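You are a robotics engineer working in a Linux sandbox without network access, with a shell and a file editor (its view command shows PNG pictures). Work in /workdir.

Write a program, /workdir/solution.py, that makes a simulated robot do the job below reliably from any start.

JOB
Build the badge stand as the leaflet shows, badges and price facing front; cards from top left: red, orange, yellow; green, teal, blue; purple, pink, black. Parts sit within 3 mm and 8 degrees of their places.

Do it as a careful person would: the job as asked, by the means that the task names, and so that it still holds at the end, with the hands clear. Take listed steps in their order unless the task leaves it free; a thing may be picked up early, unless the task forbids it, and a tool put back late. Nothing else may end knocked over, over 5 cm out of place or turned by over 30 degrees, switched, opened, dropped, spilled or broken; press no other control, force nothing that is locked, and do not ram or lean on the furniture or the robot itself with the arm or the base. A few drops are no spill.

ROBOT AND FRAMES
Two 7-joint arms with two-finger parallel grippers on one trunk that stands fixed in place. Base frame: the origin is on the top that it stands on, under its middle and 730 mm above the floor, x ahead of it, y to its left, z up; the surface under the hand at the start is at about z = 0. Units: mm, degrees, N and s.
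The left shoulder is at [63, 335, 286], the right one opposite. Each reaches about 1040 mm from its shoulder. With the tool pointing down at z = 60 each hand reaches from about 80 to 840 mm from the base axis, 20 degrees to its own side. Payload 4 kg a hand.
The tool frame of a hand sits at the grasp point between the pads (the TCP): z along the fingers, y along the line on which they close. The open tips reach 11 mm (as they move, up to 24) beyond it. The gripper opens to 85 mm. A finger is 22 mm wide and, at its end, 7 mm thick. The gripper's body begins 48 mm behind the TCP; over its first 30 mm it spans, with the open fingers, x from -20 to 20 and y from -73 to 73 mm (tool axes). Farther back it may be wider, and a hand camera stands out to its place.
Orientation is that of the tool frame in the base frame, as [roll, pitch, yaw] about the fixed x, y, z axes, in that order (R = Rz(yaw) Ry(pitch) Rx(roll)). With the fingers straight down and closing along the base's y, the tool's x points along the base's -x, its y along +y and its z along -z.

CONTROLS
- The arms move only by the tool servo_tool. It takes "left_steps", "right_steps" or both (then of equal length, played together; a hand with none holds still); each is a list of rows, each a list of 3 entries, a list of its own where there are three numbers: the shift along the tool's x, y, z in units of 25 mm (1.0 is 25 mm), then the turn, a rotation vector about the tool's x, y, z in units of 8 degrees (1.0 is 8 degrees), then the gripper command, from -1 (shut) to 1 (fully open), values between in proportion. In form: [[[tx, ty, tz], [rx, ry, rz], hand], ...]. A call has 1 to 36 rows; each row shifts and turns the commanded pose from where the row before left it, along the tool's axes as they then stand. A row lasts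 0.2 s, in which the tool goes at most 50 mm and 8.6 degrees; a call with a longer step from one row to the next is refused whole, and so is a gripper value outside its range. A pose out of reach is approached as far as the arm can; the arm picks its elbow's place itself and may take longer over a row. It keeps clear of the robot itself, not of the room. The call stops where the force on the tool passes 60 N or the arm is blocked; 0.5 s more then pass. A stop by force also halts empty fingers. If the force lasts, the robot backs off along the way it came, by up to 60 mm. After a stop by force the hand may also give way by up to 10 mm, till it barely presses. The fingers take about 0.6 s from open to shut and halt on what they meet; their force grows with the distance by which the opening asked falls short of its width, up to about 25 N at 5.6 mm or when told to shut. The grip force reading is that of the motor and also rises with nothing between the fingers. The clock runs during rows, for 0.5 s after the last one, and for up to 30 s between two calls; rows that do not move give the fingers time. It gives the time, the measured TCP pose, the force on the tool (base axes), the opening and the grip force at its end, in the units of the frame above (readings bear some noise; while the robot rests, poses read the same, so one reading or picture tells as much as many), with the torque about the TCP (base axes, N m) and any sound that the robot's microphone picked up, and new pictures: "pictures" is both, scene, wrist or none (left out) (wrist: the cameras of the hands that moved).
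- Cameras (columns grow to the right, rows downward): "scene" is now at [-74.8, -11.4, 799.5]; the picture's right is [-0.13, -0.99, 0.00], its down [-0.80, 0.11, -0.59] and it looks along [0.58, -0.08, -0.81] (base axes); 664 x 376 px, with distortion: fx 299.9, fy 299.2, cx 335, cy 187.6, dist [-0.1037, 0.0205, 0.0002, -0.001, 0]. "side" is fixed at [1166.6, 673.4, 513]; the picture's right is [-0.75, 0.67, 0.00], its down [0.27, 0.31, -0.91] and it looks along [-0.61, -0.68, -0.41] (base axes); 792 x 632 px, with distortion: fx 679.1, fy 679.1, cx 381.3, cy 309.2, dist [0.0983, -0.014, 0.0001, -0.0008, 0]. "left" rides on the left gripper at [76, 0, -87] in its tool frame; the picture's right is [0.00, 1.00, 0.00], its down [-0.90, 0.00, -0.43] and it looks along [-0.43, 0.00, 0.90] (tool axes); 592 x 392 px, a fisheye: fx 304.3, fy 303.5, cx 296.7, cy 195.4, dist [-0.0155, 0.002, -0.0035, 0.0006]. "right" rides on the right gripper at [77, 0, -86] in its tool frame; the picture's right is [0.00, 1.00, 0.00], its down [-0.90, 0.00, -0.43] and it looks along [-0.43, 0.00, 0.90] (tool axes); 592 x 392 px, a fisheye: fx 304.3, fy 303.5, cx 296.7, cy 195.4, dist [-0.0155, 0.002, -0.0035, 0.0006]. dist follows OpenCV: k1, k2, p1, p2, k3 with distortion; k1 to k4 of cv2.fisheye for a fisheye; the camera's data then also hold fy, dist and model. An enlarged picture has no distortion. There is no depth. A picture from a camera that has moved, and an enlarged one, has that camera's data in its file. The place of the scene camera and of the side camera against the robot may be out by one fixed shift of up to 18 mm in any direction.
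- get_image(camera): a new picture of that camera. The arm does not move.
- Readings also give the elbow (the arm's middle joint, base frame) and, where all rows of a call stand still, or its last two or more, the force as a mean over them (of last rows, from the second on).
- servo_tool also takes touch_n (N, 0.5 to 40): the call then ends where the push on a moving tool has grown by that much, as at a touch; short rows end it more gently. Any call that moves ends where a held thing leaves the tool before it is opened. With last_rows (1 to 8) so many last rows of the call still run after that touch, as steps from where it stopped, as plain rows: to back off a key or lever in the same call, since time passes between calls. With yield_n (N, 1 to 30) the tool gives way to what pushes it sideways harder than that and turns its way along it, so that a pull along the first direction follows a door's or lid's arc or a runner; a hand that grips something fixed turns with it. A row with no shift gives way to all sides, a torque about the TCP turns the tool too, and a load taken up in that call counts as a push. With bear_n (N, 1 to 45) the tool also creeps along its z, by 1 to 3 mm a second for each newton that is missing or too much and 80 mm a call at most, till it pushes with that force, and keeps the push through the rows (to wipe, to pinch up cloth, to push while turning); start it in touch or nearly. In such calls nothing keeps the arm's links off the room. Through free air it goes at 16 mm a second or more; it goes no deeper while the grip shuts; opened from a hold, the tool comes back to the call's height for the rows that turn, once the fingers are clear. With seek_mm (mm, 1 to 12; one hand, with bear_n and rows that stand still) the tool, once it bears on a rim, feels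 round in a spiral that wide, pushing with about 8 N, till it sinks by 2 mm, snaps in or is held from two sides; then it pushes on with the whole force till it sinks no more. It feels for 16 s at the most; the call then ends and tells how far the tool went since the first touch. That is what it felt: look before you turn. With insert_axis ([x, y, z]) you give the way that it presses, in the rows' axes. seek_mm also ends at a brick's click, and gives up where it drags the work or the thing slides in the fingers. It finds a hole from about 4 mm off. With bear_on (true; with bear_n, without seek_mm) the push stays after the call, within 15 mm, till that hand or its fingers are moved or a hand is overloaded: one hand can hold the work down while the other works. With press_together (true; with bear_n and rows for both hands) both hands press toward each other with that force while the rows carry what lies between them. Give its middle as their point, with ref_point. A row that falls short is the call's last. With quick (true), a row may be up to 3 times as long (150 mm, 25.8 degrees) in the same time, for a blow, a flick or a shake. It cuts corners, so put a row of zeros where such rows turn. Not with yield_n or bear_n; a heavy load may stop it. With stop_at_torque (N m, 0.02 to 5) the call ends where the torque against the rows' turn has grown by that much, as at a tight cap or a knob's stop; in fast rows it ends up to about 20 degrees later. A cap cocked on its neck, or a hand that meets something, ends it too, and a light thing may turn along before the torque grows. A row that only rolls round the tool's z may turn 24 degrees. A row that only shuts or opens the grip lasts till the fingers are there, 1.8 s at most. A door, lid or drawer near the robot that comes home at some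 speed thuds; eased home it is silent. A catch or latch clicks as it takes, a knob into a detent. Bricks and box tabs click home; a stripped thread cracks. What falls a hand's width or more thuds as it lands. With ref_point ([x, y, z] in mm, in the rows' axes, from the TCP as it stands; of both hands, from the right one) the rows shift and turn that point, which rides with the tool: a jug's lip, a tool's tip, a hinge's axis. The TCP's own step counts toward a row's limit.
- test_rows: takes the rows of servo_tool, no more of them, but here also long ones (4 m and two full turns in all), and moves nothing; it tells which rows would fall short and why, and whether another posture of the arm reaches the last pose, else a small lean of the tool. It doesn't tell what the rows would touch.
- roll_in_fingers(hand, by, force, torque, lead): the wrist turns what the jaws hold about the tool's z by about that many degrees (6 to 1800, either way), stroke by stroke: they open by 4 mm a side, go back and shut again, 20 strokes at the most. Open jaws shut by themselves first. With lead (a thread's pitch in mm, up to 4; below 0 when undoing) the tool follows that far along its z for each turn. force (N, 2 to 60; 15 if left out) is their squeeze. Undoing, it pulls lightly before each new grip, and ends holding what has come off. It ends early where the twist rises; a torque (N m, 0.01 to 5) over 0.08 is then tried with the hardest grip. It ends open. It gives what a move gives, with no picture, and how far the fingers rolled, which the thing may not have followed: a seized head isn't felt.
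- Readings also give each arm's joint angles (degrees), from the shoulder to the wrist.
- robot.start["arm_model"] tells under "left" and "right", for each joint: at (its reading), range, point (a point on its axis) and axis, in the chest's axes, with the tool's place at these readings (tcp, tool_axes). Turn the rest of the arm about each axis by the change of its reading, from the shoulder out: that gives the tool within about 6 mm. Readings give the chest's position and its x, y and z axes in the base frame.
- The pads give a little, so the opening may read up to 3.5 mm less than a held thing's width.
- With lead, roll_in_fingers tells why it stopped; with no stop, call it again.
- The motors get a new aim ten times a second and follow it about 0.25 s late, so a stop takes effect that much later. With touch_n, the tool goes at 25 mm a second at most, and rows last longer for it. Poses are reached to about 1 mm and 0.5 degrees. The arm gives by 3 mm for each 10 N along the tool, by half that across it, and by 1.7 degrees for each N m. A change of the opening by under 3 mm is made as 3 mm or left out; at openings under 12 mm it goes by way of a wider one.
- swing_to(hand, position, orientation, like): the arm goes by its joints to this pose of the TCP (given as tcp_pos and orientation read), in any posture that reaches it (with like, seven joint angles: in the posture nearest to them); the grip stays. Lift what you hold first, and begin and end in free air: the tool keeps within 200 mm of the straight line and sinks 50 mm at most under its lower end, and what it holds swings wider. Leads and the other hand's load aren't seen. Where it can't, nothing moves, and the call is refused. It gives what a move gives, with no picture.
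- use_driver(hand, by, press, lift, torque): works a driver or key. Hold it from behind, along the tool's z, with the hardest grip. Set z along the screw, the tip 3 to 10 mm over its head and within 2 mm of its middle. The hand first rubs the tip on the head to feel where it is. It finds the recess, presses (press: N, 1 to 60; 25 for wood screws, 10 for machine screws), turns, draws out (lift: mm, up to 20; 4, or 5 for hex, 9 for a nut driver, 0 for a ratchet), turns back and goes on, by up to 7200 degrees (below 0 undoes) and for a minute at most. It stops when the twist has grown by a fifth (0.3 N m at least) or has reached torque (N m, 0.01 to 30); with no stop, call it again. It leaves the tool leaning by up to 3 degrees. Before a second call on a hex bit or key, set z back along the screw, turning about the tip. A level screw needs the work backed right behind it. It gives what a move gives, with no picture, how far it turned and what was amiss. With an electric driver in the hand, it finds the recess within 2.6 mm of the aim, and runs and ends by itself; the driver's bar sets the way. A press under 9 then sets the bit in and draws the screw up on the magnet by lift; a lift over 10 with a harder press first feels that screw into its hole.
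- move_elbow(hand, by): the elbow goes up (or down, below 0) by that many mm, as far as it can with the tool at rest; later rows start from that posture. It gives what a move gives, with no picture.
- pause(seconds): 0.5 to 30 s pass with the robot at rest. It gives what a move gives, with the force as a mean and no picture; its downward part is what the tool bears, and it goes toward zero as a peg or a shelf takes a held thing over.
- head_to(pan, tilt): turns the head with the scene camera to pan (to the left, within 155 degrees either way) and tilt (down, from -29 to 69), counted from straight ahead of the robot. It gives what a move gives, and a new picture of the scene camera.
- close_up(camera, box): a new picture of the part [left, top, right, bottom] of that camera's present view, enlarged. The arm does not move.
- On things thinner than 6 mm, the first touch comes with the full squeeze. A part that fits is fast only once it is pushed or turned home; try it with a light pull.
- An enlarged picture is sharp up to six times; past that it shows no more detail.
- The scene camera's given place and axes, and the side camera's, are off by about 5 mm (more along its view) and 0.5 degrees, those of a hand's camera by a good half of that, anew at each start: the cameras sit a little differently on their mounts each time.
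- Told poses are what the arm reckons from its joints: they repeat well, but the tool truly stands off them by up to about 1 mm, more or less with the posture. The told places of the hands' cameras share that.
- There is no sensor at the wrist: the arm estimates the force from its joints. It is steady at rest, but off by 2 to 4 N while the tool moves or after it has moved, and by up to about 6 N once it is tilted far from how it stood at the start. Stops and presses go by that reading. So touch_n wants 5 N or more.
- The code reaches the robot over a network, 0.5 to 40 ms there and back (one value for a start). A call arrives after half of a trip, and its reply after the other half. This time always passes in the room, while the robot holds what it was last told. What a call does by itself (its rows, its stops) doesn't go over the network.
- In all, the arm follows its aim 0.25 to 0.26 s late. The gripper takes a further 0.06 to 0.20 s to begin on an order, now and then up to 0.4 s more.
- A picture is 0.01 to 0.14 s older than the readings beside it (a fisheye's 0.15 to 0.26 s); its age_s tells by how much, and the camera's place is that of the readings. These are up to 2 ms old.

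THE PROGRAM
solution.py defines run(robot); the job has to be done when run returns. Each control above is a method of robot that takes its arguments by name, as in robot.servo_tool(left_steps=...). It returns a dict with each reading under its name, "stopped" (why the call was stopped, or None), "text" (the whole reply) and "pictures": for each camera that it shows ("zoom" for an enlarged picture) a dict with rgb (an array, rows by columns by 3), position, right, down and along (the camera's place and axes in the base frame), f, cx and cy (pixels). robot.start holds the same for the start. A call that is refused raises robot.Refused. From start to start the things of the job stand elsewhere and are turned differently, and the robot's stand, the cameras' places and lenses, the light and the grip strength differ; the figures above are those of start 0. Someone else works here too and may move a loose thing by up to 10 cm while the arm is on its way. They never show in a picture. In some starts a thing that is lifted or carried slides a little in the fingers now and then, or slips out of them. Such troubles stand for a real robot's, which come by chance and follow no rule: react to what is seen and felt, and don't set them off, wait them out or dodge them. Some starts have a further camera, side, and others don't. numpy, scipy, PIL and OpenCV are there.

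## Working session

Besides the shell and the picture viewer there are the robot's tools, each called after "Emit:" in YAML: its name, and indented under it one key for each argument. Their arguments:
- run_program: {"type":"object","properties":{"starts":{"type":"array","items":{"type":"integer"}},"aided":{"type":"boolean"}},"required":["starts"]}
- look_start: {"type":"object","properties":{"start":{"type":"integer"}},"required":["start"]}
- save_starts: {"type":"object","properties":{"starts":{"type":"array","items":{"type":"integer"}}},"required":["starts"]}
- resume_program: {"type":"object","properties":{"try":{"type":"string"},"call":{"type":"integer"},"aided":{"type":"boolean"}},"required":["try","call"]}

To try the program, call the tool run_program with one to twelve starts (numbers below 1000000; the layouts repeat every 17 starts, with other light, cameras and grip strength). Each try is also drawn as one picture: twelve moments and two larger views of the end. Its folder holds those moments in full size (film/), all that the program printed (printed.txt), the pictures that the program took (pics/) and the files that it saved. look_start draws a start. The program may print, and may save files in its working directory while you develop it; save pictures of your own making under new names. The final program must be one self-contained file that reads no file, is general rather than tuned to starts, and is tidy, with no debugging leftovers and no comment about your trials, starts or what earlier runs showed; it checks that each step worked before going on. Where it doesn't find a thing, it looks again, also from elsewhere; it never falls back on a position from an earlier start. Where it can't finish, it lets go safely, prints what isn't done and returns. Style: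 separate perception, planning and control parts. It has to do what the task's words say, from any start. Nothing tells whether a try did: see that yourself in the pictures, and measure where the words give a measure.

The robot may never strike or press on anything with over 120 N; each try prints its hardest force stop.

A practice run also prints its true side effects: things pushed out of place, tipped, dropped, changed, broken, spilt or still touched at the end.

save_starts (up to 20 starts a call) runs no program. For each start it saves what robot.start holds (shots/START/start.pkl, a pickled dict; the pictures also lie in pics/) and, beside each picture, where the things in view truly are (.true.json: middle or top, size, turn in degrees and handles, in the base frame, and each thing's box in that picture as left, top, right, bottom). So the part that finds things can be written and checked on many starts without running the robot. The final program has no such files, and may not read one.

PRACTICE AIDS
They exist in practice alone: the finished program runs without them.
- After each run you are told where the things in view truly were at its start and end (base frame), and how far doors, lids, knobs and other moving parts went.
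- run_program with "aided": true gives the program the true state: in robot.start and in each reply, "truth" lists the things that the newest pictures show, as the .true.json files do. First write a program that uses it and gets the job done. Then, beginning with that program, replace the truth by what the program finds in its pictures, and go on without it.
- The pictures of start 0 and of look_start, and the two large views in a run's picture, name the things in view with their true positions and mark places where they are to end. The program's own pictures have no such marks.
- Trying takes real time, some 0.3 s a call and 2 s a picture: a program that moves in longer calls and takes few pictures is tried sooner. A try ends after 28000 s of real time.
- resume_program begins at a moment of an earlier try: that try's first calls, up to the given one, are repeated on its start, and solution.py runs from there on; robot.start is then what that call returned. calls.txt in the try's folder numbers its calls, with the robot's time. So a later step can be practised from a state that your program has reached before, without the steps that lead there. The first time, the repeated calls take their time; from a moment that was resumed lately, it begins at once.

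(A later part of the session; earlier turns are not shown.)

```bash
cd /workdir; grep -vE "ELBOW|out of reach|plausible|NOREACH" runs/018_start51/trace.txt | cut -c1-200 | head -70; echo; grep -vE "ELBOW|out of reach|plausible|NOREACH" runs/019_start54/trace.txt | cut -c1-200 | head -18
```

```text
[685 t=1453]  LOOKING for price slate [648.34  67.52  80.61] lost685
[713 t=1537]   wayup True [628.73  30.72  30.44] y [-0.08 -0.   -1.  ] z [-1.   -0.03  0.08]
[713 t=1537]  FOUND price slate [628.73  30.72  30.44] x [-0.03  1.    0.  ] z [-1.   -0.03  0.08] TRUE price slate [629.0, 31.0, 31.0] yaw 92.0 tilt 90 z [29.0, 32.0]
[713 t=1537] SEAT price slate
[713 t=1537]  RESCUE
[715 t=1560]   call left stop: stopped in row 10 (left hand): the force on the tool changed pos [634.6  55.   56.4] F [0.6 0.2 1.3] w 0.0
[717 t=1565] TROUBLE in rescue Mislaid the price slate had to be dragged
[717 t=1565]  LOOKING for price slate [714.86  21.22  29.08] lost717
[748 t=1670]   wayup False [724.89 118.32  12.42] y [-0.03  0.02  1.  ] z [1.   0.   0.03]
[761 t=1700]   wayup False [724.77 118.29  10.27] y [ 0.02 -0.01 -1.  ] z [-1.   -0.01 -0.02]
[774 t=1734]   wayup False [724.14 -54.13   9.55] y [ 0.01 -0.    1.  ] z [ 1.   -0.   -0.01]
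[804 t=1836]   wayup True [661.98  26.32  23.34] y [-0.87 -0.   -0.5 ] z [-0.5  -0.    0.87]
[804 t=1836]  FOUND price slate [661.98  26.32  23.34] x [-0.  1. -0.] z [-0.5  -0.    0.87] TRUE price slate [663.0, 27.0, 24.0] yaw 90.0 tilt 30 z [9.0, 38.0]
[804 t=1836]  RESCUE
[804 t=1836]  pick left [669.94  26.33   9.46] tool [ 0.   -7.3  36.64] lean 0 w 70 open 85.0
[809 t=1854]   fit1 price  s=0.68/93 x=0.71 z=0.68 m=26 d=[-0.4  -0.21  0.38  0.09  0.04  0.09] st=[ 0.52 -0.57 -0.92]
[813 t=1860]   held w 70.0 f 28.5 J [ 28.  63.   4.  46.  -3.  72. -26.]
[813 t=1860]   shown [-0.5  -0.01  0.87] hold [-0.12  0.    0.47  0.   -0.04  0.  ]
[813 t=1860]  SETDOWN
[816 t=1873]   call left stop: stopped in row 5 (left hand): the force on the tool changed  pos [ 490.  -209.9   45.6] F [1.1 0.2 0.9] w 70.0
[819 t=1877] TROUBLE in rescue Mislaid the price slate could not be passed on
[819 t=1877]  LOOKING for price slate [ 489.8  -221.61   10.76] lost819
[849 t=1977]   wayup True [ 491.18 -202.66    9.84] y [ 0. -0. -1.] z [-0.  1. -0.]
[849 t=1977]  FOUND price slate [ 491.18 -202.66    9.84] x [1. 0. 0.] z [-0.  1. -0.] TRUE price slate [492.0, -203.0, 11.0] yaw 0.0 tilt 90 z [9.0, 12.0]
[849 t=1977]  RESCUE
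[849 t=1977]  pick right [ 491.21 -218.66    9.91] tool [ -0.   -22.62  16.  ] lean 0 w 32 open 47.0
[854 t=1992]   fit2 price  s=0.35/80 x=0.33 z=0.38 m=-4 d=[-1.51  0.37  1.39 -0.   -0.15  0.03] st=[ 0.99  0.52 -0.19]
[856 t=1995] TROUBLE in pick Mislaid the price slate is not where it was
[856 t=1995] TROUBLE in rescue Mislaid the price slate is not where it was
[856 t=1995]  LOOKING for price slate [ 491.21 -218.66    9.91] lost856
[887 t=2115]   wayup True [ 523.02 -264.99   10.05] y [-0. -0. -1.] z [ 0.  1. -0.]
[887 t=2115]  FOUND price slate [ 523.02 -264.99   10.05] x [ 1. -0. -0.] z [ 0.  1. -0.] TRUE price slate [523.0, -265.0, 11.0] yaw 0.0 tilt 90 z [9.0, 12.0]
[887 t=2115]  RESCUE
[887 t=2115]  pick right [ 522.95 -280.99   10.12] tool [ -0.   -22.62  16.  ] lean 0 w 32 open 47.0
[893 t=2131]   fit3 price  s=0.78/88 x=0.88 z=0.74 m=34 d=[ 0.74 -0.33  0.02  0.17 -0.03  0.1 ] st=[ 0.93  0.15 -0.52]
[896 t=2136]   clasp False 32 0.0 19.6
[898 t=2140] TROUBLE in pick Mislaid the price slate is not rightly between the fingers
[898 t=2140] TROUBLE in rescue Mislaid the price slate is not rightly between the fingers
[898 t=2140]  LOOKING for price slate [ 523.69 -280.97   10.45] lost898
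[930 t=2252]   wayup True [ 523.83 -258.66   10.21] y [ 0. -0. -1.] z [-0.  1. -0.]
[930 t=2252]  FOUND price slate [ 523.83 -258.66   10.21] x [1. 0. 0.] z [-0.  1. -0.] TRUE price slate [524.0, -259.0, 11.0] yaw 0.0 tilt 90 z [9.0, 12.0]
[930 t=2252]  RESCUE
[930 t=2252]  pick right [ 523.83 -274.66   10.29] tool [ -0.   -22.62  16.  ] lean 0 w 32 open 47.0
[936 t=2271]   fit4 price  s=0.78/88 x=0.88 z=0.74 m=34 d=[ 0.81  0.16 -0.08  0.17 -0.01  0.12] st=[ 0.82  0.07 -0.47]
[940 t=2276]   held w 32.0 f 28.8 J [  7.  40.  -3. 101.   3.  39. -12.]
[940 t=2276]   shown [ 0.  1. -0.] hold [-0.22  0.   -0.22  0.   -0.11  0.  ]
[941 t=2281] TROUBLE in reach Mislaid the price slate slipped out of the fingers
[941 t=2281] TROUBLE in rescue Mislaid the price slate slipped out of the fingers
[941 t=2281]  LOOKING for price slate [584.81 -60.39 275.24] lost941
[971 t=2390]   wayup False [593.19 -29.95  73.89] y [-1.   -0.   -0.02] z [ 0.02 -0.55 -0.83]
[985 t=2430]   wayup False [641.31 -72.63  30.65] y [-0.01  0.01 -1.  ] z [-1.   -0.    0.01]
[1015 t=2538]   wayup False [631.14 -94.34  11.97] y [ 0.  0. -1.] z [0. 1. 0.]
[1044 t=2616]   wayup True [703.07 103.6   21.02] y [-0.3  -0.    0.95] z [-0.58 -0.79 -0.19]
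[1044 t=2616]  FOUND price slate [703.07 103.6   21.02] x [ 0.75 -0.61  0.24] z [-0.58 -0.79 -0.19] TRUE price slate [704.0, 105.0, 22.0] yaw -39.0 tilt 101 z [9.0, 34.0]
[1044 t=2616]  RESCUE
[1044 t=2616]  pick left [712.42 116.23  24.04] tool [ 5.6  20.88 16.  ] lean 11 w 32 open 47.0
[1052 t=2644]   fit5 price  s=0.71/88 x=0.64 z=0.77 m=28 d=[ 0.33 -0.04 -0.07 -0.2   0.07  0.08] st=[ 0.16 -1.16 -1.56]
[1056 t=2650]   held w 32.0 f 28.3 J [28. 63. 10. 46.  2. 69. 12.]
[1060 t=2660]   wayup True [430.82  56.08 272.1 ] y [0.15 0.9  0.42] z [-0.94 -0.    0.34]
[1060 t=2660]   shown [-0.94 -0.    0.34] hold [-2.62 -0.67  1.7   0.18  2.43 -0.09]
[1064 t=2669]   fit6 price  s=0.81/74 x=0.82 z=0.82 m=31 d=[ 0.79 -0.12 -0.06  0.01  0.13  0.18] st=[-0.08  0.66 -0.09] st=[ 0.82 -0.11 -0.6 ]
[1064 t=2669]   fit7 price  s=0.82/74 x=0.83 z=0.82 m=31 d=[ 1.32 -0.18 -0.08  0.01  0.15  0.2 ] st=[-0.12  0.26 -0.36] st=[ 0.38 -0.16 -0.61]
[1064 t=2669]   fit8 price  s=0.68/73 x=0.79 z=0.59 m=21 d=[ 1.15  2.76  0.39 -0.03 -0.01  0.23] st=[ 0.14  0.05 -0.15] st=[ 0.17 -0.95  0.91]
[1064 t=2669]    err True 2 [ -6.43 213.39 247.26  44.82 -26.94 -75.44]
[1069 t=2679]   HANDED True right [ 0.   0.  30.6] [ 0.  0. -1.] w 70.0 F [-2.5 -3.1  0.1]
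[1073 t=2690]   fit9 price  s=0.77/49 x=0.73 z=0.79 m=19 d=[ 0.03 -0.11 -0.23 -0.3  -0.06  0.02] | base s=0.79/86 x=0.79 z=0.79 m=34 st=[ 0.35  0.43 -0.04] st=[ 0.77  0.28 -0.5 ]
[1073 t=2690]   fit10 price  s=0.78/49 x=0.73 z=0.80 m=19 d=[ 0.05 -0.12 -0.35 -0.41 -0.08  0.01] | base s=0.79/86 x=0.79 z=0.79 m=34 st=[ 0.34  0.41 -0.03] st=[ 0.78  0.22 -0.48]
[1073 t=2690]   fit11 price  s=0.78/49 x=0.73 z=0.80 m=19 d=[ 0.04 -0.09  3.41 -0.46 -0.11 -0.  ] | base s=0.79/78 x=0.79 z=0.79 m=31 st=[0.34 0.34 0.1 ] st=[ 0.82  0.19 -0.55]
[1073 t=2690]    err True 2 [ 0.42 -0.72 12.07 -0.58 -0.17  0.23]
[1078 t=2696]   fit12 price  s=0.70/74 x=0.75 z=0.69 m=22 d=[ 0.06 -0.15 -0.39 -0.34 -0.15 -0.08] | base s=0.72/118 x=0.72 z=0.73 m=39 st=[0.23 0.55 0.08] st=[ 0.74  0.26 -0.03] st=[-0.24 -0.13 -0.58]

[726 t=1662]  LOOKING for dowel [542.37 125.11 209.38] lost726
[761 t=1774]   wayup True [527.23 175.65  15.21] y [-0.32  0.95  0.  ] z [0.95 0.32 0.  ]
[761 t=1774]  FOUND dowel [527.23 175.65  15.21] x [ 0.  0. -1.] z [0.95 0.32 0.  ] TRUE dowel post [526.0, 175.0, 15.0] yaw -71.0 tilt 90 z [7.0, 23.0]
[761 t=1774] SEAT right dowel
[761 t=1774]  RESCUE
[765 t=1797]   call left stop: stopped in row 10 (left hand): the force on the tool changed pos [521.3 178.9  44.5] F [-1.3  1.5 -0.1] w 0.0
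[767 t=1801] TROUBLE in rescue Mislaid the dowel had to be dragged
[767 t=1801]  LOOKING for dowel [440.99 149.02  15.15] lost767
[799 t=1885]   wayup True [527.23 175.59  15.12] y [-0.32  0.95  0.  ] z [0.95 0.32 0.  ]
[799 t=1885]  FOUND dowel [527.23 175.59  15.12] x [ 0.  0. -1.] z [0.95 0.32 0.  ] TRUE dowel post [526.0, 176.0, 15.0] yaw -71.0 tilt 90 z [7.0, 23.0]
[799 t=1885]  RESCUE
[803 t=1911]   call left stop: stopped in row 10 (left hand): the force on the tool changed pos [520.6 178.5  44.6] F [-1.7  0.7  0. ] w 0.0
[805 t=1915] TROUBLE in rescue Mislaid the dowel had to be dragged
[805 t=1915]  LOOKING for dowel [442.64 149.4   15.08] lost805
[837 t=1997]   wayup True [527.12 175.65  15.09] y [-0.32  0.95  0.  ] z [0.95 0.32 0.  ]
[837 t=1997]  FOUND dowel [527.12 175.65  15.09] x [ 0.  0. -1.] z [0.95 0.32 0.  ] TRUE dowel post [526.0, 176.0, 15.0] yaw -71.0 tilt 90 z [7.0, 23.0]
[837 t=1997]  RESCUE
[841 t=2022]   call left stop: stopped in row 10 (left hand): the force on the tool changed pos [520.4 179.3  44.3] F [-1.9  0.9  0.5] w 0.0
```

```bash
cd /workdir; ls; ls src dev runs; wc -l src/*; cat dev/build.sh
```

```text
dev
pics
runs
shots
solution.py
src
src_014
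src_015
src_017
src_v1
start0
trace.txt
dev:
bench.py
build.sh
dims.py
dims2.py
drops.py
e1.py
e2.py
e3.py
e4.py
ed.py
lib0.py
lib1.py
mont.py
rec.py
refit.py
resume.py
show_rec.py
snap.py
stat.py
t_cloud.py
t_find.py
t_find2.py
t_find3.py
t_grip2.py
t_hold.py
t_leaf.py
t_plan.py
t_rec.py
t_resc.py
t_x.py
tr.sh
trace.py
viz.py
x_cheek.py
x_edge.py
x_grip.py

runs:
002_start0
003_start0
004_start0
005_start0
006_start0
007_start13
007_start14
007_start15
007_start7
008_start0
009_start0
009_start1
009_start15
009_start4
010_start0
010_start1
010_start13
010_start14
010_start15
010_start2
010_start3
010_start4
010_start5
010_start7
011_start0
011_start10
011_start11
011_start12
011_start4
011_start6
011_start8
011_start9
012_start1
013_start0
013_start1
013_start12
013_start13
013_start14
013_start16
013_start2
013_start20
013_start3
013_start4
013_start5
013_start8
014_start17
014_start18
014_start19
014_start21
014_start22
014_start23
014_start24
014_start26
014_start28
014_start30
014_start31
014_start32
015_start22
015_start24
015_start25
015_start26
015_start27
015_start28
015_start29
015_start30
015_start32
015_start33
015_start34
015_start35
016_start36
016_start37
016_start38
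016_start40
016_start41
016_start42
016_start43
016_start44
016_start45
016_start46
016_start47
017_start48
017_start49
017_start50
017_start51
017_start52
017_start53
017_start54
017_start55
018_start51
019_start54

src:
a_geom.py
b2_parts.py
b_shape.py
c2_search.py
c2b_cloud.py
c3_find.py
c_fit.py
d_kin.py
e_plan.py
f_control.py
g_job.py
   115 src/a_geom.py
   239 src/b2_parts.py
   179 src/b_shape.py
    98 src/c2_search.py
   113 src/c2b_cloud.py
   266 src/c3_find.py
   229 src/c_fit.py
    99 src/d_kin.py
   518 src/e_plan.py
   166 src/f_control.py
   413 src/g_job.py
  2435 total
#!/bin/bash
cd /workdir; cat $(ls src/*.py | sort -t/ -k2,2 | python3 -c "
import sys
o='a_geom b_shape b2_parts c_fit c2_search c2b_cloud c3_find d_kin e_plan f_control g_job'.split()
have=set(l.strip() for l in sys.stdin)
print(' '.join(f'src/{n}.py' for n in o if f'src/{n}.py' in have))") "$@" > solution.py
```

```bash
cd /workdir; cat src/g_job.py
```

```text
class Builder:
    """Builds the stand with both arms: one works while the other watches."""

    def __init__(self, robot):
        readings = dict(robot.start)
        self.arms = [Arm(robot, side, readings) for side in HANDS]
        self.scene = None
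        self.steps = []

    @property
    def seats(self):
        return [seat for step in self.steps for seat in step]

    def other(self, arm):
        return self.arms[arm is self.arms[0]]

    def picture(self, arm, points=None):
        return arm.picture([body for each in self.arms for body in each.bodies()], points)

    def close_ups(self, arm, scopes):
        """A close-up of each group of points, all from where the arm stands."""
        pictures = [self.picture(arm, points) for points in scopes]
        for picture in pictures:
            picture.stance = pictures[0].stance
        return pictures

    # ---- getting about ----

    def obstacles(self):
        return self.scene.bodies(*(arm.load for arm in self.arms)) if self.scene else []

    def reach(self, arm, *goals, rest=3):
        """Takes the arm to the first of the goals that it can get to, and returns that goal, or None."""
        for goal in goals:
            moves = passage(arm, self.other(arm), goal, self.obstacles())
            if moves is not None and not any(mover.journey(path, rest) for mover, path in moves if path):
                return goal
        return None

    def travel(self, arm, *goals, rest=3):
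        """Like reach, but if no goal can be had, it puts the arm's posture right and insists."""
        goal = self.reach(arm, *goals, rest=rest)
        if goal is None:
            for each in (self.other(arm), arm):
                self.reach(each, parked(each), rest=0)
            arm.swing(parked(arm))
            goal = self.reach(arm, *goals, rest=rest)
        if goal is None:
            raise Trouble(f"the {arm.side} arm finds no way")
        return goal

    # ---- looking round ----

    def sweep(self, stations):
        pictures = []
        for arm in self.arms:
            for x, y, z, heading in stations:
                self.reach(arm, arm.kin.eased(shift(x, arm.sign * y, z) @ tool_down(arm.sign * heading)))
                pictures.append(self.picture(arm))
            self.travel(arm, parked(arm), rest=0)
        return pictures

    def survey(self):
        """Finds the base and all the parts, looking again from elsewhere for what is lacking."""
        for arm in self.arms:
            arm.swing(parked(arm))
        pictures = []
        for stations in SWEEPS:
            pictures += self.sweep(stations)
            self.scene = self.scene or self.set_scene(pictures)
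            for _ in range(3 if self.scene else 0):
                self.scene.search(pictures)
                complete = not self.scene.lacking()
                self.inspect_sheets()
                if not self.scene.lacking():
                    self.scene.name_cards()
                    return
                if not complete:
                    break
        raise Trouble("not all parts are to be seen")

    def set_scene(self, pictures):
        """Finds the base and calibrates the hand cameras on it."""
        mounts = [arm.mount for arm in self.arms]
        base = find_base(pictures, mounts)
        if base is None:
            return None
        close = []
        for arm in self.arms:
            for heading, dip in ((-90, 70), (180, 85), (90, 80)):
                T = look_pose(base.pose[:3, 3], 290, arm.sign * heading, dip)
                if arm.kin.reaches(T) and self.reach(arm, T) is not None:
                    close.append(self.picture(arm, apply(base.pose, BASE.shape.corners * 1.15)))
            self.travel(arm, parked(arm), rest=0)
        calibrate(base, pictures + close, mounts)
        self.steps = leaflet_steps(base)
        return Scene(base, pictures)

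    def inspect_sheets(self):
        """Looks at the faces of the cards and the slate, and gives up those that can't be made out."""
        for sheet in self.scene.of(CARD, SLATE):
            for swing in (0, 25, -25, 180):
                unread = [part for part in self.scene.of(CARD, SLATE) if part.tint is None]
                if sheet not in unread:
                    break
                toward = sheet.pose[:3, 1] * np.sign(-sheet.pose[0, 1])
                near = [part for part in unread if gap(part.pose, sheet.pose)[0] < (120 if swing == 0 else 1)]
                points = np.vstack([part.corners() for part in near])
                target = (points.min(0) + points.max(0)) / 2
                heading = math.degrees(math.atan2(toward[1], toward[0])) + swing
                arm = self.arms[int(target[1] < 0)]
                poses = viewpoints(arm, target, self.scene.bodies(), [], heading + vec(0, 15, -15, 180),
                                   (52, 62), (280, 220))
                if self.reach(arm, *poses) is not None:
                    picture = self.picture(arm, points)
                    for part in near:
                        self.scene.inspect(part, picture)
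            if sheet in self.scene.parts and sheet.tint is None:
                self.scene.parts.remove(sheet)

    def look_round(self, part, points, margin, count):
        """Close-ups of the points, where the part may be, and of a margin round them, from several sides."""
        pictures, frame = [], points[:, None] + margin * np.array([X, Y, -X, -Y, Z / 2])
        for arm, poses in ring_of_views(self.arms, points, self.obstacles(), count, part).items():
            for T in poses:
                arm.opening = 85.0
                if self.reach(arm, T) is not None:
                    pictures.append(self.picture(arm, frame.reshape(-1, 3)))
        return pictures

    def find_again(self, part, seat):
        """Looks for a mislaid part below where it was last known to be, and then farther off."""
        usual = [part.pose, part.anchor, seat.rest(), *(holder.pose for holder in part.holders)]
        last, lost_at = part.middle, part.pose
        for centre in (last, part.anchor[:3, 3], *(last + 200 * way for way in (Y, -Y, X, -X))):
            spots = self.scene.landing(centre + patch((-50, 0, 50), (-50, 0, 50), [0]), part)
            pictures = self.look_round(part, spots, 80 + part.kind.foot[1, 0], 7)
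            suspects = self.scene.suspects(part, pictures, usual, centre) if len(pictures) > 2 else ()
            for part.pose in itertools.islice(distinct(suspects, part.shape), 3):
                if self.scene.confirm(part, self.look_round(part, apply(part.pose, part.shape.tracing[0]), 12, 5)):
                    part.anchor = part.pose
                    return
            part.pose = lost_at
        self.scene.parts.remove(part)
        raise Trouble(f"the {part.name} is not to be seen")

    # ---- one part ----

    def fill(self, seat):
        """Builds a part into the seat, starting afresh whenever it turns out to be somewhere else."""
        while seat.part is None and seat.tries < TRIES:
            try:
                self.install(self.fetch(seat), seat)
            except Mislaid as trouble:
                print(f"{trouble}; looking for it")
                seat.tries += 1
                self.find_again(trouble.part, seat)
                seat.take(trouble.part)

    def fetch(self, seat):
        """Picks up a part for the seat and returns the grip on it."""
        built = [each.part for each in self.seats]
        parts = [part for part in self.scene.parts if seat.suits(part) and part not in built]
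        parts = [part for part in parts if clearance([part], [part.moved(seat.goal())]) < 15] or parts
        twins = [each for each in self.seats if each is not seat and not each.part and any(map(each.suits, parts))]
        grip = choose_part(self.arms, parts, seat, twins[0] if twins else None, self.scene)
        if grip is None:
            return self.rescue(parts, seat)
        grip.part.pose = grip.part.pose @ turn(Z, grip.spin)
        self.pick(grip, seat)
        return grip

    def rescue(self, parts, seat):
        """Picks up a part that lies awkwardly and passes it to the other hand, whose grip it returns."""
        giver = choose_rescue(self.arms, parts, seat, self.scene)
        if giver is None:
            raise Mislaid(self.drag(parts, seat), "had to be dragged")
        arm, other, part = giver.arm, self.other(giver.arm), giver.part
        self.pick(giver)
        attitude = arm.aim
        if part.kind.printed:
            self.show(giver)
        giver.tool = inv(arm.hold)
        for taker, at in itertools.islice(hand_overs(giver, other, seat, self.scene), 5):
            other.opening = taker.opening
            waiting = standing_off(taker.turned(taker.spin), at, arm.bodies(giver.at(at)))
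            if self.meet(arm, giver.at(at), waiting) and self.hand_over(giver, taker):
                self.post(taker, seat.goal(LOW_HOVER), seat.carriers())
                return taker
        self.set_down(arm, attitude)
        raise Mislaid(part, "could not be passed on")

    def drag(self, parts, seat):
        """Drags one of the parts into the open with the shut fingers, and returns it."""
        plan = choose_drag(self.arms, parts, self.scene)
        if plan is None:
            raise Trouble(f"there is no grip for the {seat.name}")
        part, arm, T, step = plan
        arm.opening = 0
        self.travel(arm, raised(T, 30))
        arm.move([raised(T, -8)], 0, pace=4, touch_n=6)
        start = arm.aim
        arm.move([shift(*step) @ start], 0, pace=5, bear_n=6, touch_n=20)
        part.pose = shift(*(arm.pose - start)[:2, 3]) @ part.pose
        arm.move([raised(arm.pose, 30)], pace=10)
        return part

    def meet(self, arm, goal, other_goal):
        return self.reach(arm, goal) is not None and self.reach(self.other(arm), other_goal) is not None

    def show(self, grip):
        """Shows a held sheet's front to the other arm's camera, to learn which way up it is."""
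        arm, part = grip.arm, grip.part
        if any(self.meet(arm, *poses) for poses in itertools.islice(showings(grip, self.other(arm), self.scene), 4)):
            if self.scene.confirm(part, [self.picture(each, part.corners()) for each in self.arms]):
                arm.take(part, inv(arm.pose) @ part.pose)

    def hand_over(self, giver, taker):
        """Passes the part from one hand to the other, which waits close by; tells whether that worked."""
        part, waiting = giver.part, taker.arm.aim
        pictures = [self.picture(arm, part.corners()) for arm in self.arms]
        if not measure(pictures, part, (), held_poses(giver.arm), self.scene):
            return False
        spun = part.pose @ turn(Z, taker.spin)
        at = taker.at(spun)
        if taker.arm.move([at @ shift(z=-45)], 0, pace=15) or taker.arm.move([at], 2, pace=5, touch_n=8) or \
                not taker.arm.clasp(taker.width, False):
            taker.arm.grip(taker.opening)
            taker.arm.move([waiting], pace=10)
            return False
        giver.arm.load = None
        giver.arm.grip(giver.opening)
        away = standing_off(giver, giver.arm.aim @ inv(giver.tool), taker.arm.bodies())
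        giver.arm.move([giver.arm.aim @ shift(z=-20), away], pace=10)
        taker.arm.take(part, squared(inv(taker.arm.pose) @ spun, inv(taker.tool)))
        return True

    def post(self, grip, at, carriers=()):
        """Puts the other arm where it can watch the gripped part at that pose; returns all the places that would do."""
        observer = self.other(grip.arm)
        observer.opening = 85.0
        passing = [grip.at(raised(T, 60)) for T in (at, grip.part.pose)]
        lookouts = Lookouts(observer, grip, at, carriers, passing, self.scene.bodies(grip.part))
        self.travel(observer, *lookouts.best(), parked(observer))
        return lookouts

    def sight(self, grip, watched):
        """Measures the part that is about to be picked up; tells whether the pictures show it there."""
        part = grip.part
        points = part.corners()
        pictures = [self.picture(grip.arm, points)]
        trial = part.moved(part.pose)
        free = {trial: STANDING_DOUBT if part.stands else doubt_at(inv(part.pose) @ shift(*part.middle), LYING_DOUBT)}
        if watched:
            pictures.append(self.picture(self.other(grip.arm), points))
            free[pictures[1].stance] = STANCE_DOUBT
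        there = Fit(pictures, [trial], free, self.scene.bodies(part)).grade(trial) > BORNE_OUT
        if there:
            part.pose = trial.pose
        return there

    def pick(self, grip, seat=None):
        """Takes hold of the part and lifts it clear.  A part that lies loose is watched up to the last moment."""
        arm, part = grip.arm, grip.part
        loose = not part.stands
        if loose:
            self.post(grip, part.pose)
        at = grip.at(part.gripped)
        clear = part.bounds()[1][2] - at[2, 3] + fingertip(grip.width) + 10
        arm.opening = grip.opening
        hover = arm.kin.eased(backed(at, clear + (40 if loose else 20)))
        self.travel(arm, hover)
        try:
            if loose and arm.move([arm.kin.eased(backed(at, clear), 4)], 3, pace=5, touch_n=8):
                raise Mislaid(part, "is in the fingers' way")
            if not self.sight(grip, loose) and loose:
                raise Mislaid(part, "is not where it was")
            at = grip.at(part.gripped)
            if arm.move([arm.kin.eased(backed(at, clear), 4)], 0, pace=15) or \
                    arm.move([backed(at, min(clear, LIFT)), at], 1, pace=5, touch_n=8):
                raise Mislaid(part, "is in the fingers' way")
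            if not arm.clasp(grip.width, grip.delicate) or not (part.holders or self.sight(grip, True)):
                raise Mislaid(part, "is not rightly between the fingers")
            arm.take(part, squared(inv(arm.pose) @ part.gripped, inv(grip.tool)))
            if seat:
                self.post(grip, seat.goal(LOW_HOVER), seat.carriers())
            if arm.move(way_out(arm, self.obstacles()) if loose else [raised(arm.aim, LIFT)], 0, pace=5):
                raise Mislaid(part, "does not come up")
        except Mislaid:
            arm.load = None
            arm.grip(grip.opening)
            arm.move([backed(arm.aim, LIFT / 2), hover], pace=10)
            raise

    def install(self, grip, seat):
        """Carries the held part to its seat, sets it in, lets go and checks that it sits."""
        arm, part = grip.arm, grip.part
        self.travel(arm, seat.goal(HIGH_HOVER) @ inv(arm.hold))
        lookouts = self.post(grip, seat.goal(LOW_HOVER), seat.carriers())
        for attempt in range(6):
            if self.line_up(arm, seat, lookouts, attempt):
                if self.press_home(arm, seat, attempt):
                    break
                arm.move([raised(arm.pose, HIGH_HOVER - seat.height(part))], 3, pace=4)
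            self.travel(self.other(arm), *lookouts.best(), parked(self.other(arm)))
        else:
            self.set_down(arm, arm.aim)
            raise Mislaid(part, "did not go in")
        self.release(arm, grip.opening)
        part.pose = seat.rest()
        guesses = [(part.pose, seat.kind.play), (raised(part.pose, 3), seat.kind.play + SITTING_HIGH)]
        if not (measure(self.watch(arm, seat, part), part, seat.carriers(), guesses, self.scene) and seat.take(part)):
            raise Mislaid(part, "does not seem to sit right")

    def watch(self, worker, seat, part):
        """Close-ups by both hand cameras of where the part meets its seat."""
        return [picture for arm in (worker, self.other(worker)) for picture in self.close_ups(arm, seat.scopes(part))]

    def line_up(self, arm, seat, lookouts, attempt):
        """Brings the held part right over its seat, even if it slid in the fingers; tells whether it could be seen.

        After a first rough measurement, the other arm looks from several places.
        """
        part, observer = arm.load, self.other(arm)
        for step in range(5):
            pictures, used = self.watch(arm, seat, part), [observer.aim]
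            while step and len(used) < (3 if attempt else 2):
                if self.reach(observer, *lookouts.best(used)) is None:
                    break
                used.append(observer.aim)
                pictures += self.close_ups(observer, seat.scopes(part))
            seen = measure(pictures, part, seat.carriers(), held_poses(arm), self.scene)
            if seen:
                arm.correct(inv(arm.pose) @ part.pose)
                if step and (seat.miss(part.pose, LOW_HOVER) < (1.5, 1.5, 2.0)).all():
                    break
                arm.creep(seat.goal(LOW_HOVER) @ inv(arm.hold))
            elif step:
                break
        lookouts.spent += used
        return seen

    def press_home(self, arm, seat, attempt):
        """Lowers the part into its seat, feeling about wherever it stalls; tells whether it is home."""
        part, back, depth = arm.load, inv(arm.hold), seat.kind.depth
        level = seat.height(part)
        for _ in range(3):
            heights = np.arange(-depth - 0.1, min(level, LOW_HOVER) - 0.5, 1.3)[::-1]
            arm.follow([seat.entering(h, back[0, 3]) @ back for h in heights], 2, touch_n=6)
            level = seat.height(part)
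            if level < 1.3 - depth:
                break
            arm.follow([seat.entering(max(level + z, -depth), back[0, 3]) @ shift(x, y) @ back
                        for x, y, z in rosette(min(1.4 + 0.3 * attempt, 2.4))], touch_n=11)
            level, stalled = seat.height(part), level
            if level > stalled - 1.2:
                break
        return seat.height(part) + depth < (1.5 if attempt < 2 else 3.0)

    def release(self, arm, opening):
        """Takes the pressure off, opens the fingers and draws them clear."""
        arm.move([raised(arm.pose, 1.0)], 1)
        part, arm.load = arm.load, None
        arm.grip(opening)
        clear = part.bounds()[1][2] - arm.pose[2, 3] + fingertip(opening) + 12
        arm.move([raised(arm.aim, min(clear, LIFT)), arm.kin.eased(raised(arm.aim, clear), 6)], 3, pace=10)

    def set_down(self, arm, attitude):
        """Lowers the held part onto a free patch, or else onto what is below it, and lets go."""
        self.reach(arm, *resting_places(arm, attitude, self.scene))
        arm.move([raised(arm.aim, -arm.load.bounds()[0][2] - 5)], 1, pace=4, touch_n=6)
        self.release(arm, min(arm.width + 12, 85))

    # ---- the whole job ----

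    def build(self):
        """Fills the seats in the leaflet's order; one that fails gets another turn once its neighbours are in."""
        due = []
        for step in self.steps:
            due += step
            for seat in due * 2:
                if seat.part is None and all(seat.carriers()):
                    try:
                        self.fill(seat)
                    except Trouble as trouble:
                        print(trouble)
                        seat.tries += 1
                        self.stand_clear()

    def stand_clear(self):
        """Lets go of whatever is still held, and takes both hands away."""
        for arm in sorted(self.arms, key=lambda arm: arm.load is None):
            with contextlib.suppress(Trouble):
                if arm.load is not None:
                    self.set_down(arm, arm.aim)
            self.reach(arm, parked(arm))


TRIES = 8
SWEEPS = (((520, 290, 250, -90), (640, 110, 250, -90), (690, 230, 250, 180), (530, 210, 250, 180)),
          ((420, 330, 270, -45), (650, 380, 230, -135), (420, 100, 330, -90), (720, 60, 200, 135)))


def run(robot):
    builder = Builder(robot)
    try:
        builder.survey()
        builder.build()
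    except Trouble as trouble:
        print(trouble)
    builder.stand_clear()
    undone = [seat.name for seat in builder.seats if seat.part is None] if builder.seats else ["the whole stand"]
    print("not done: " + ", ".join(undone) if undone else "the stand is built")
```

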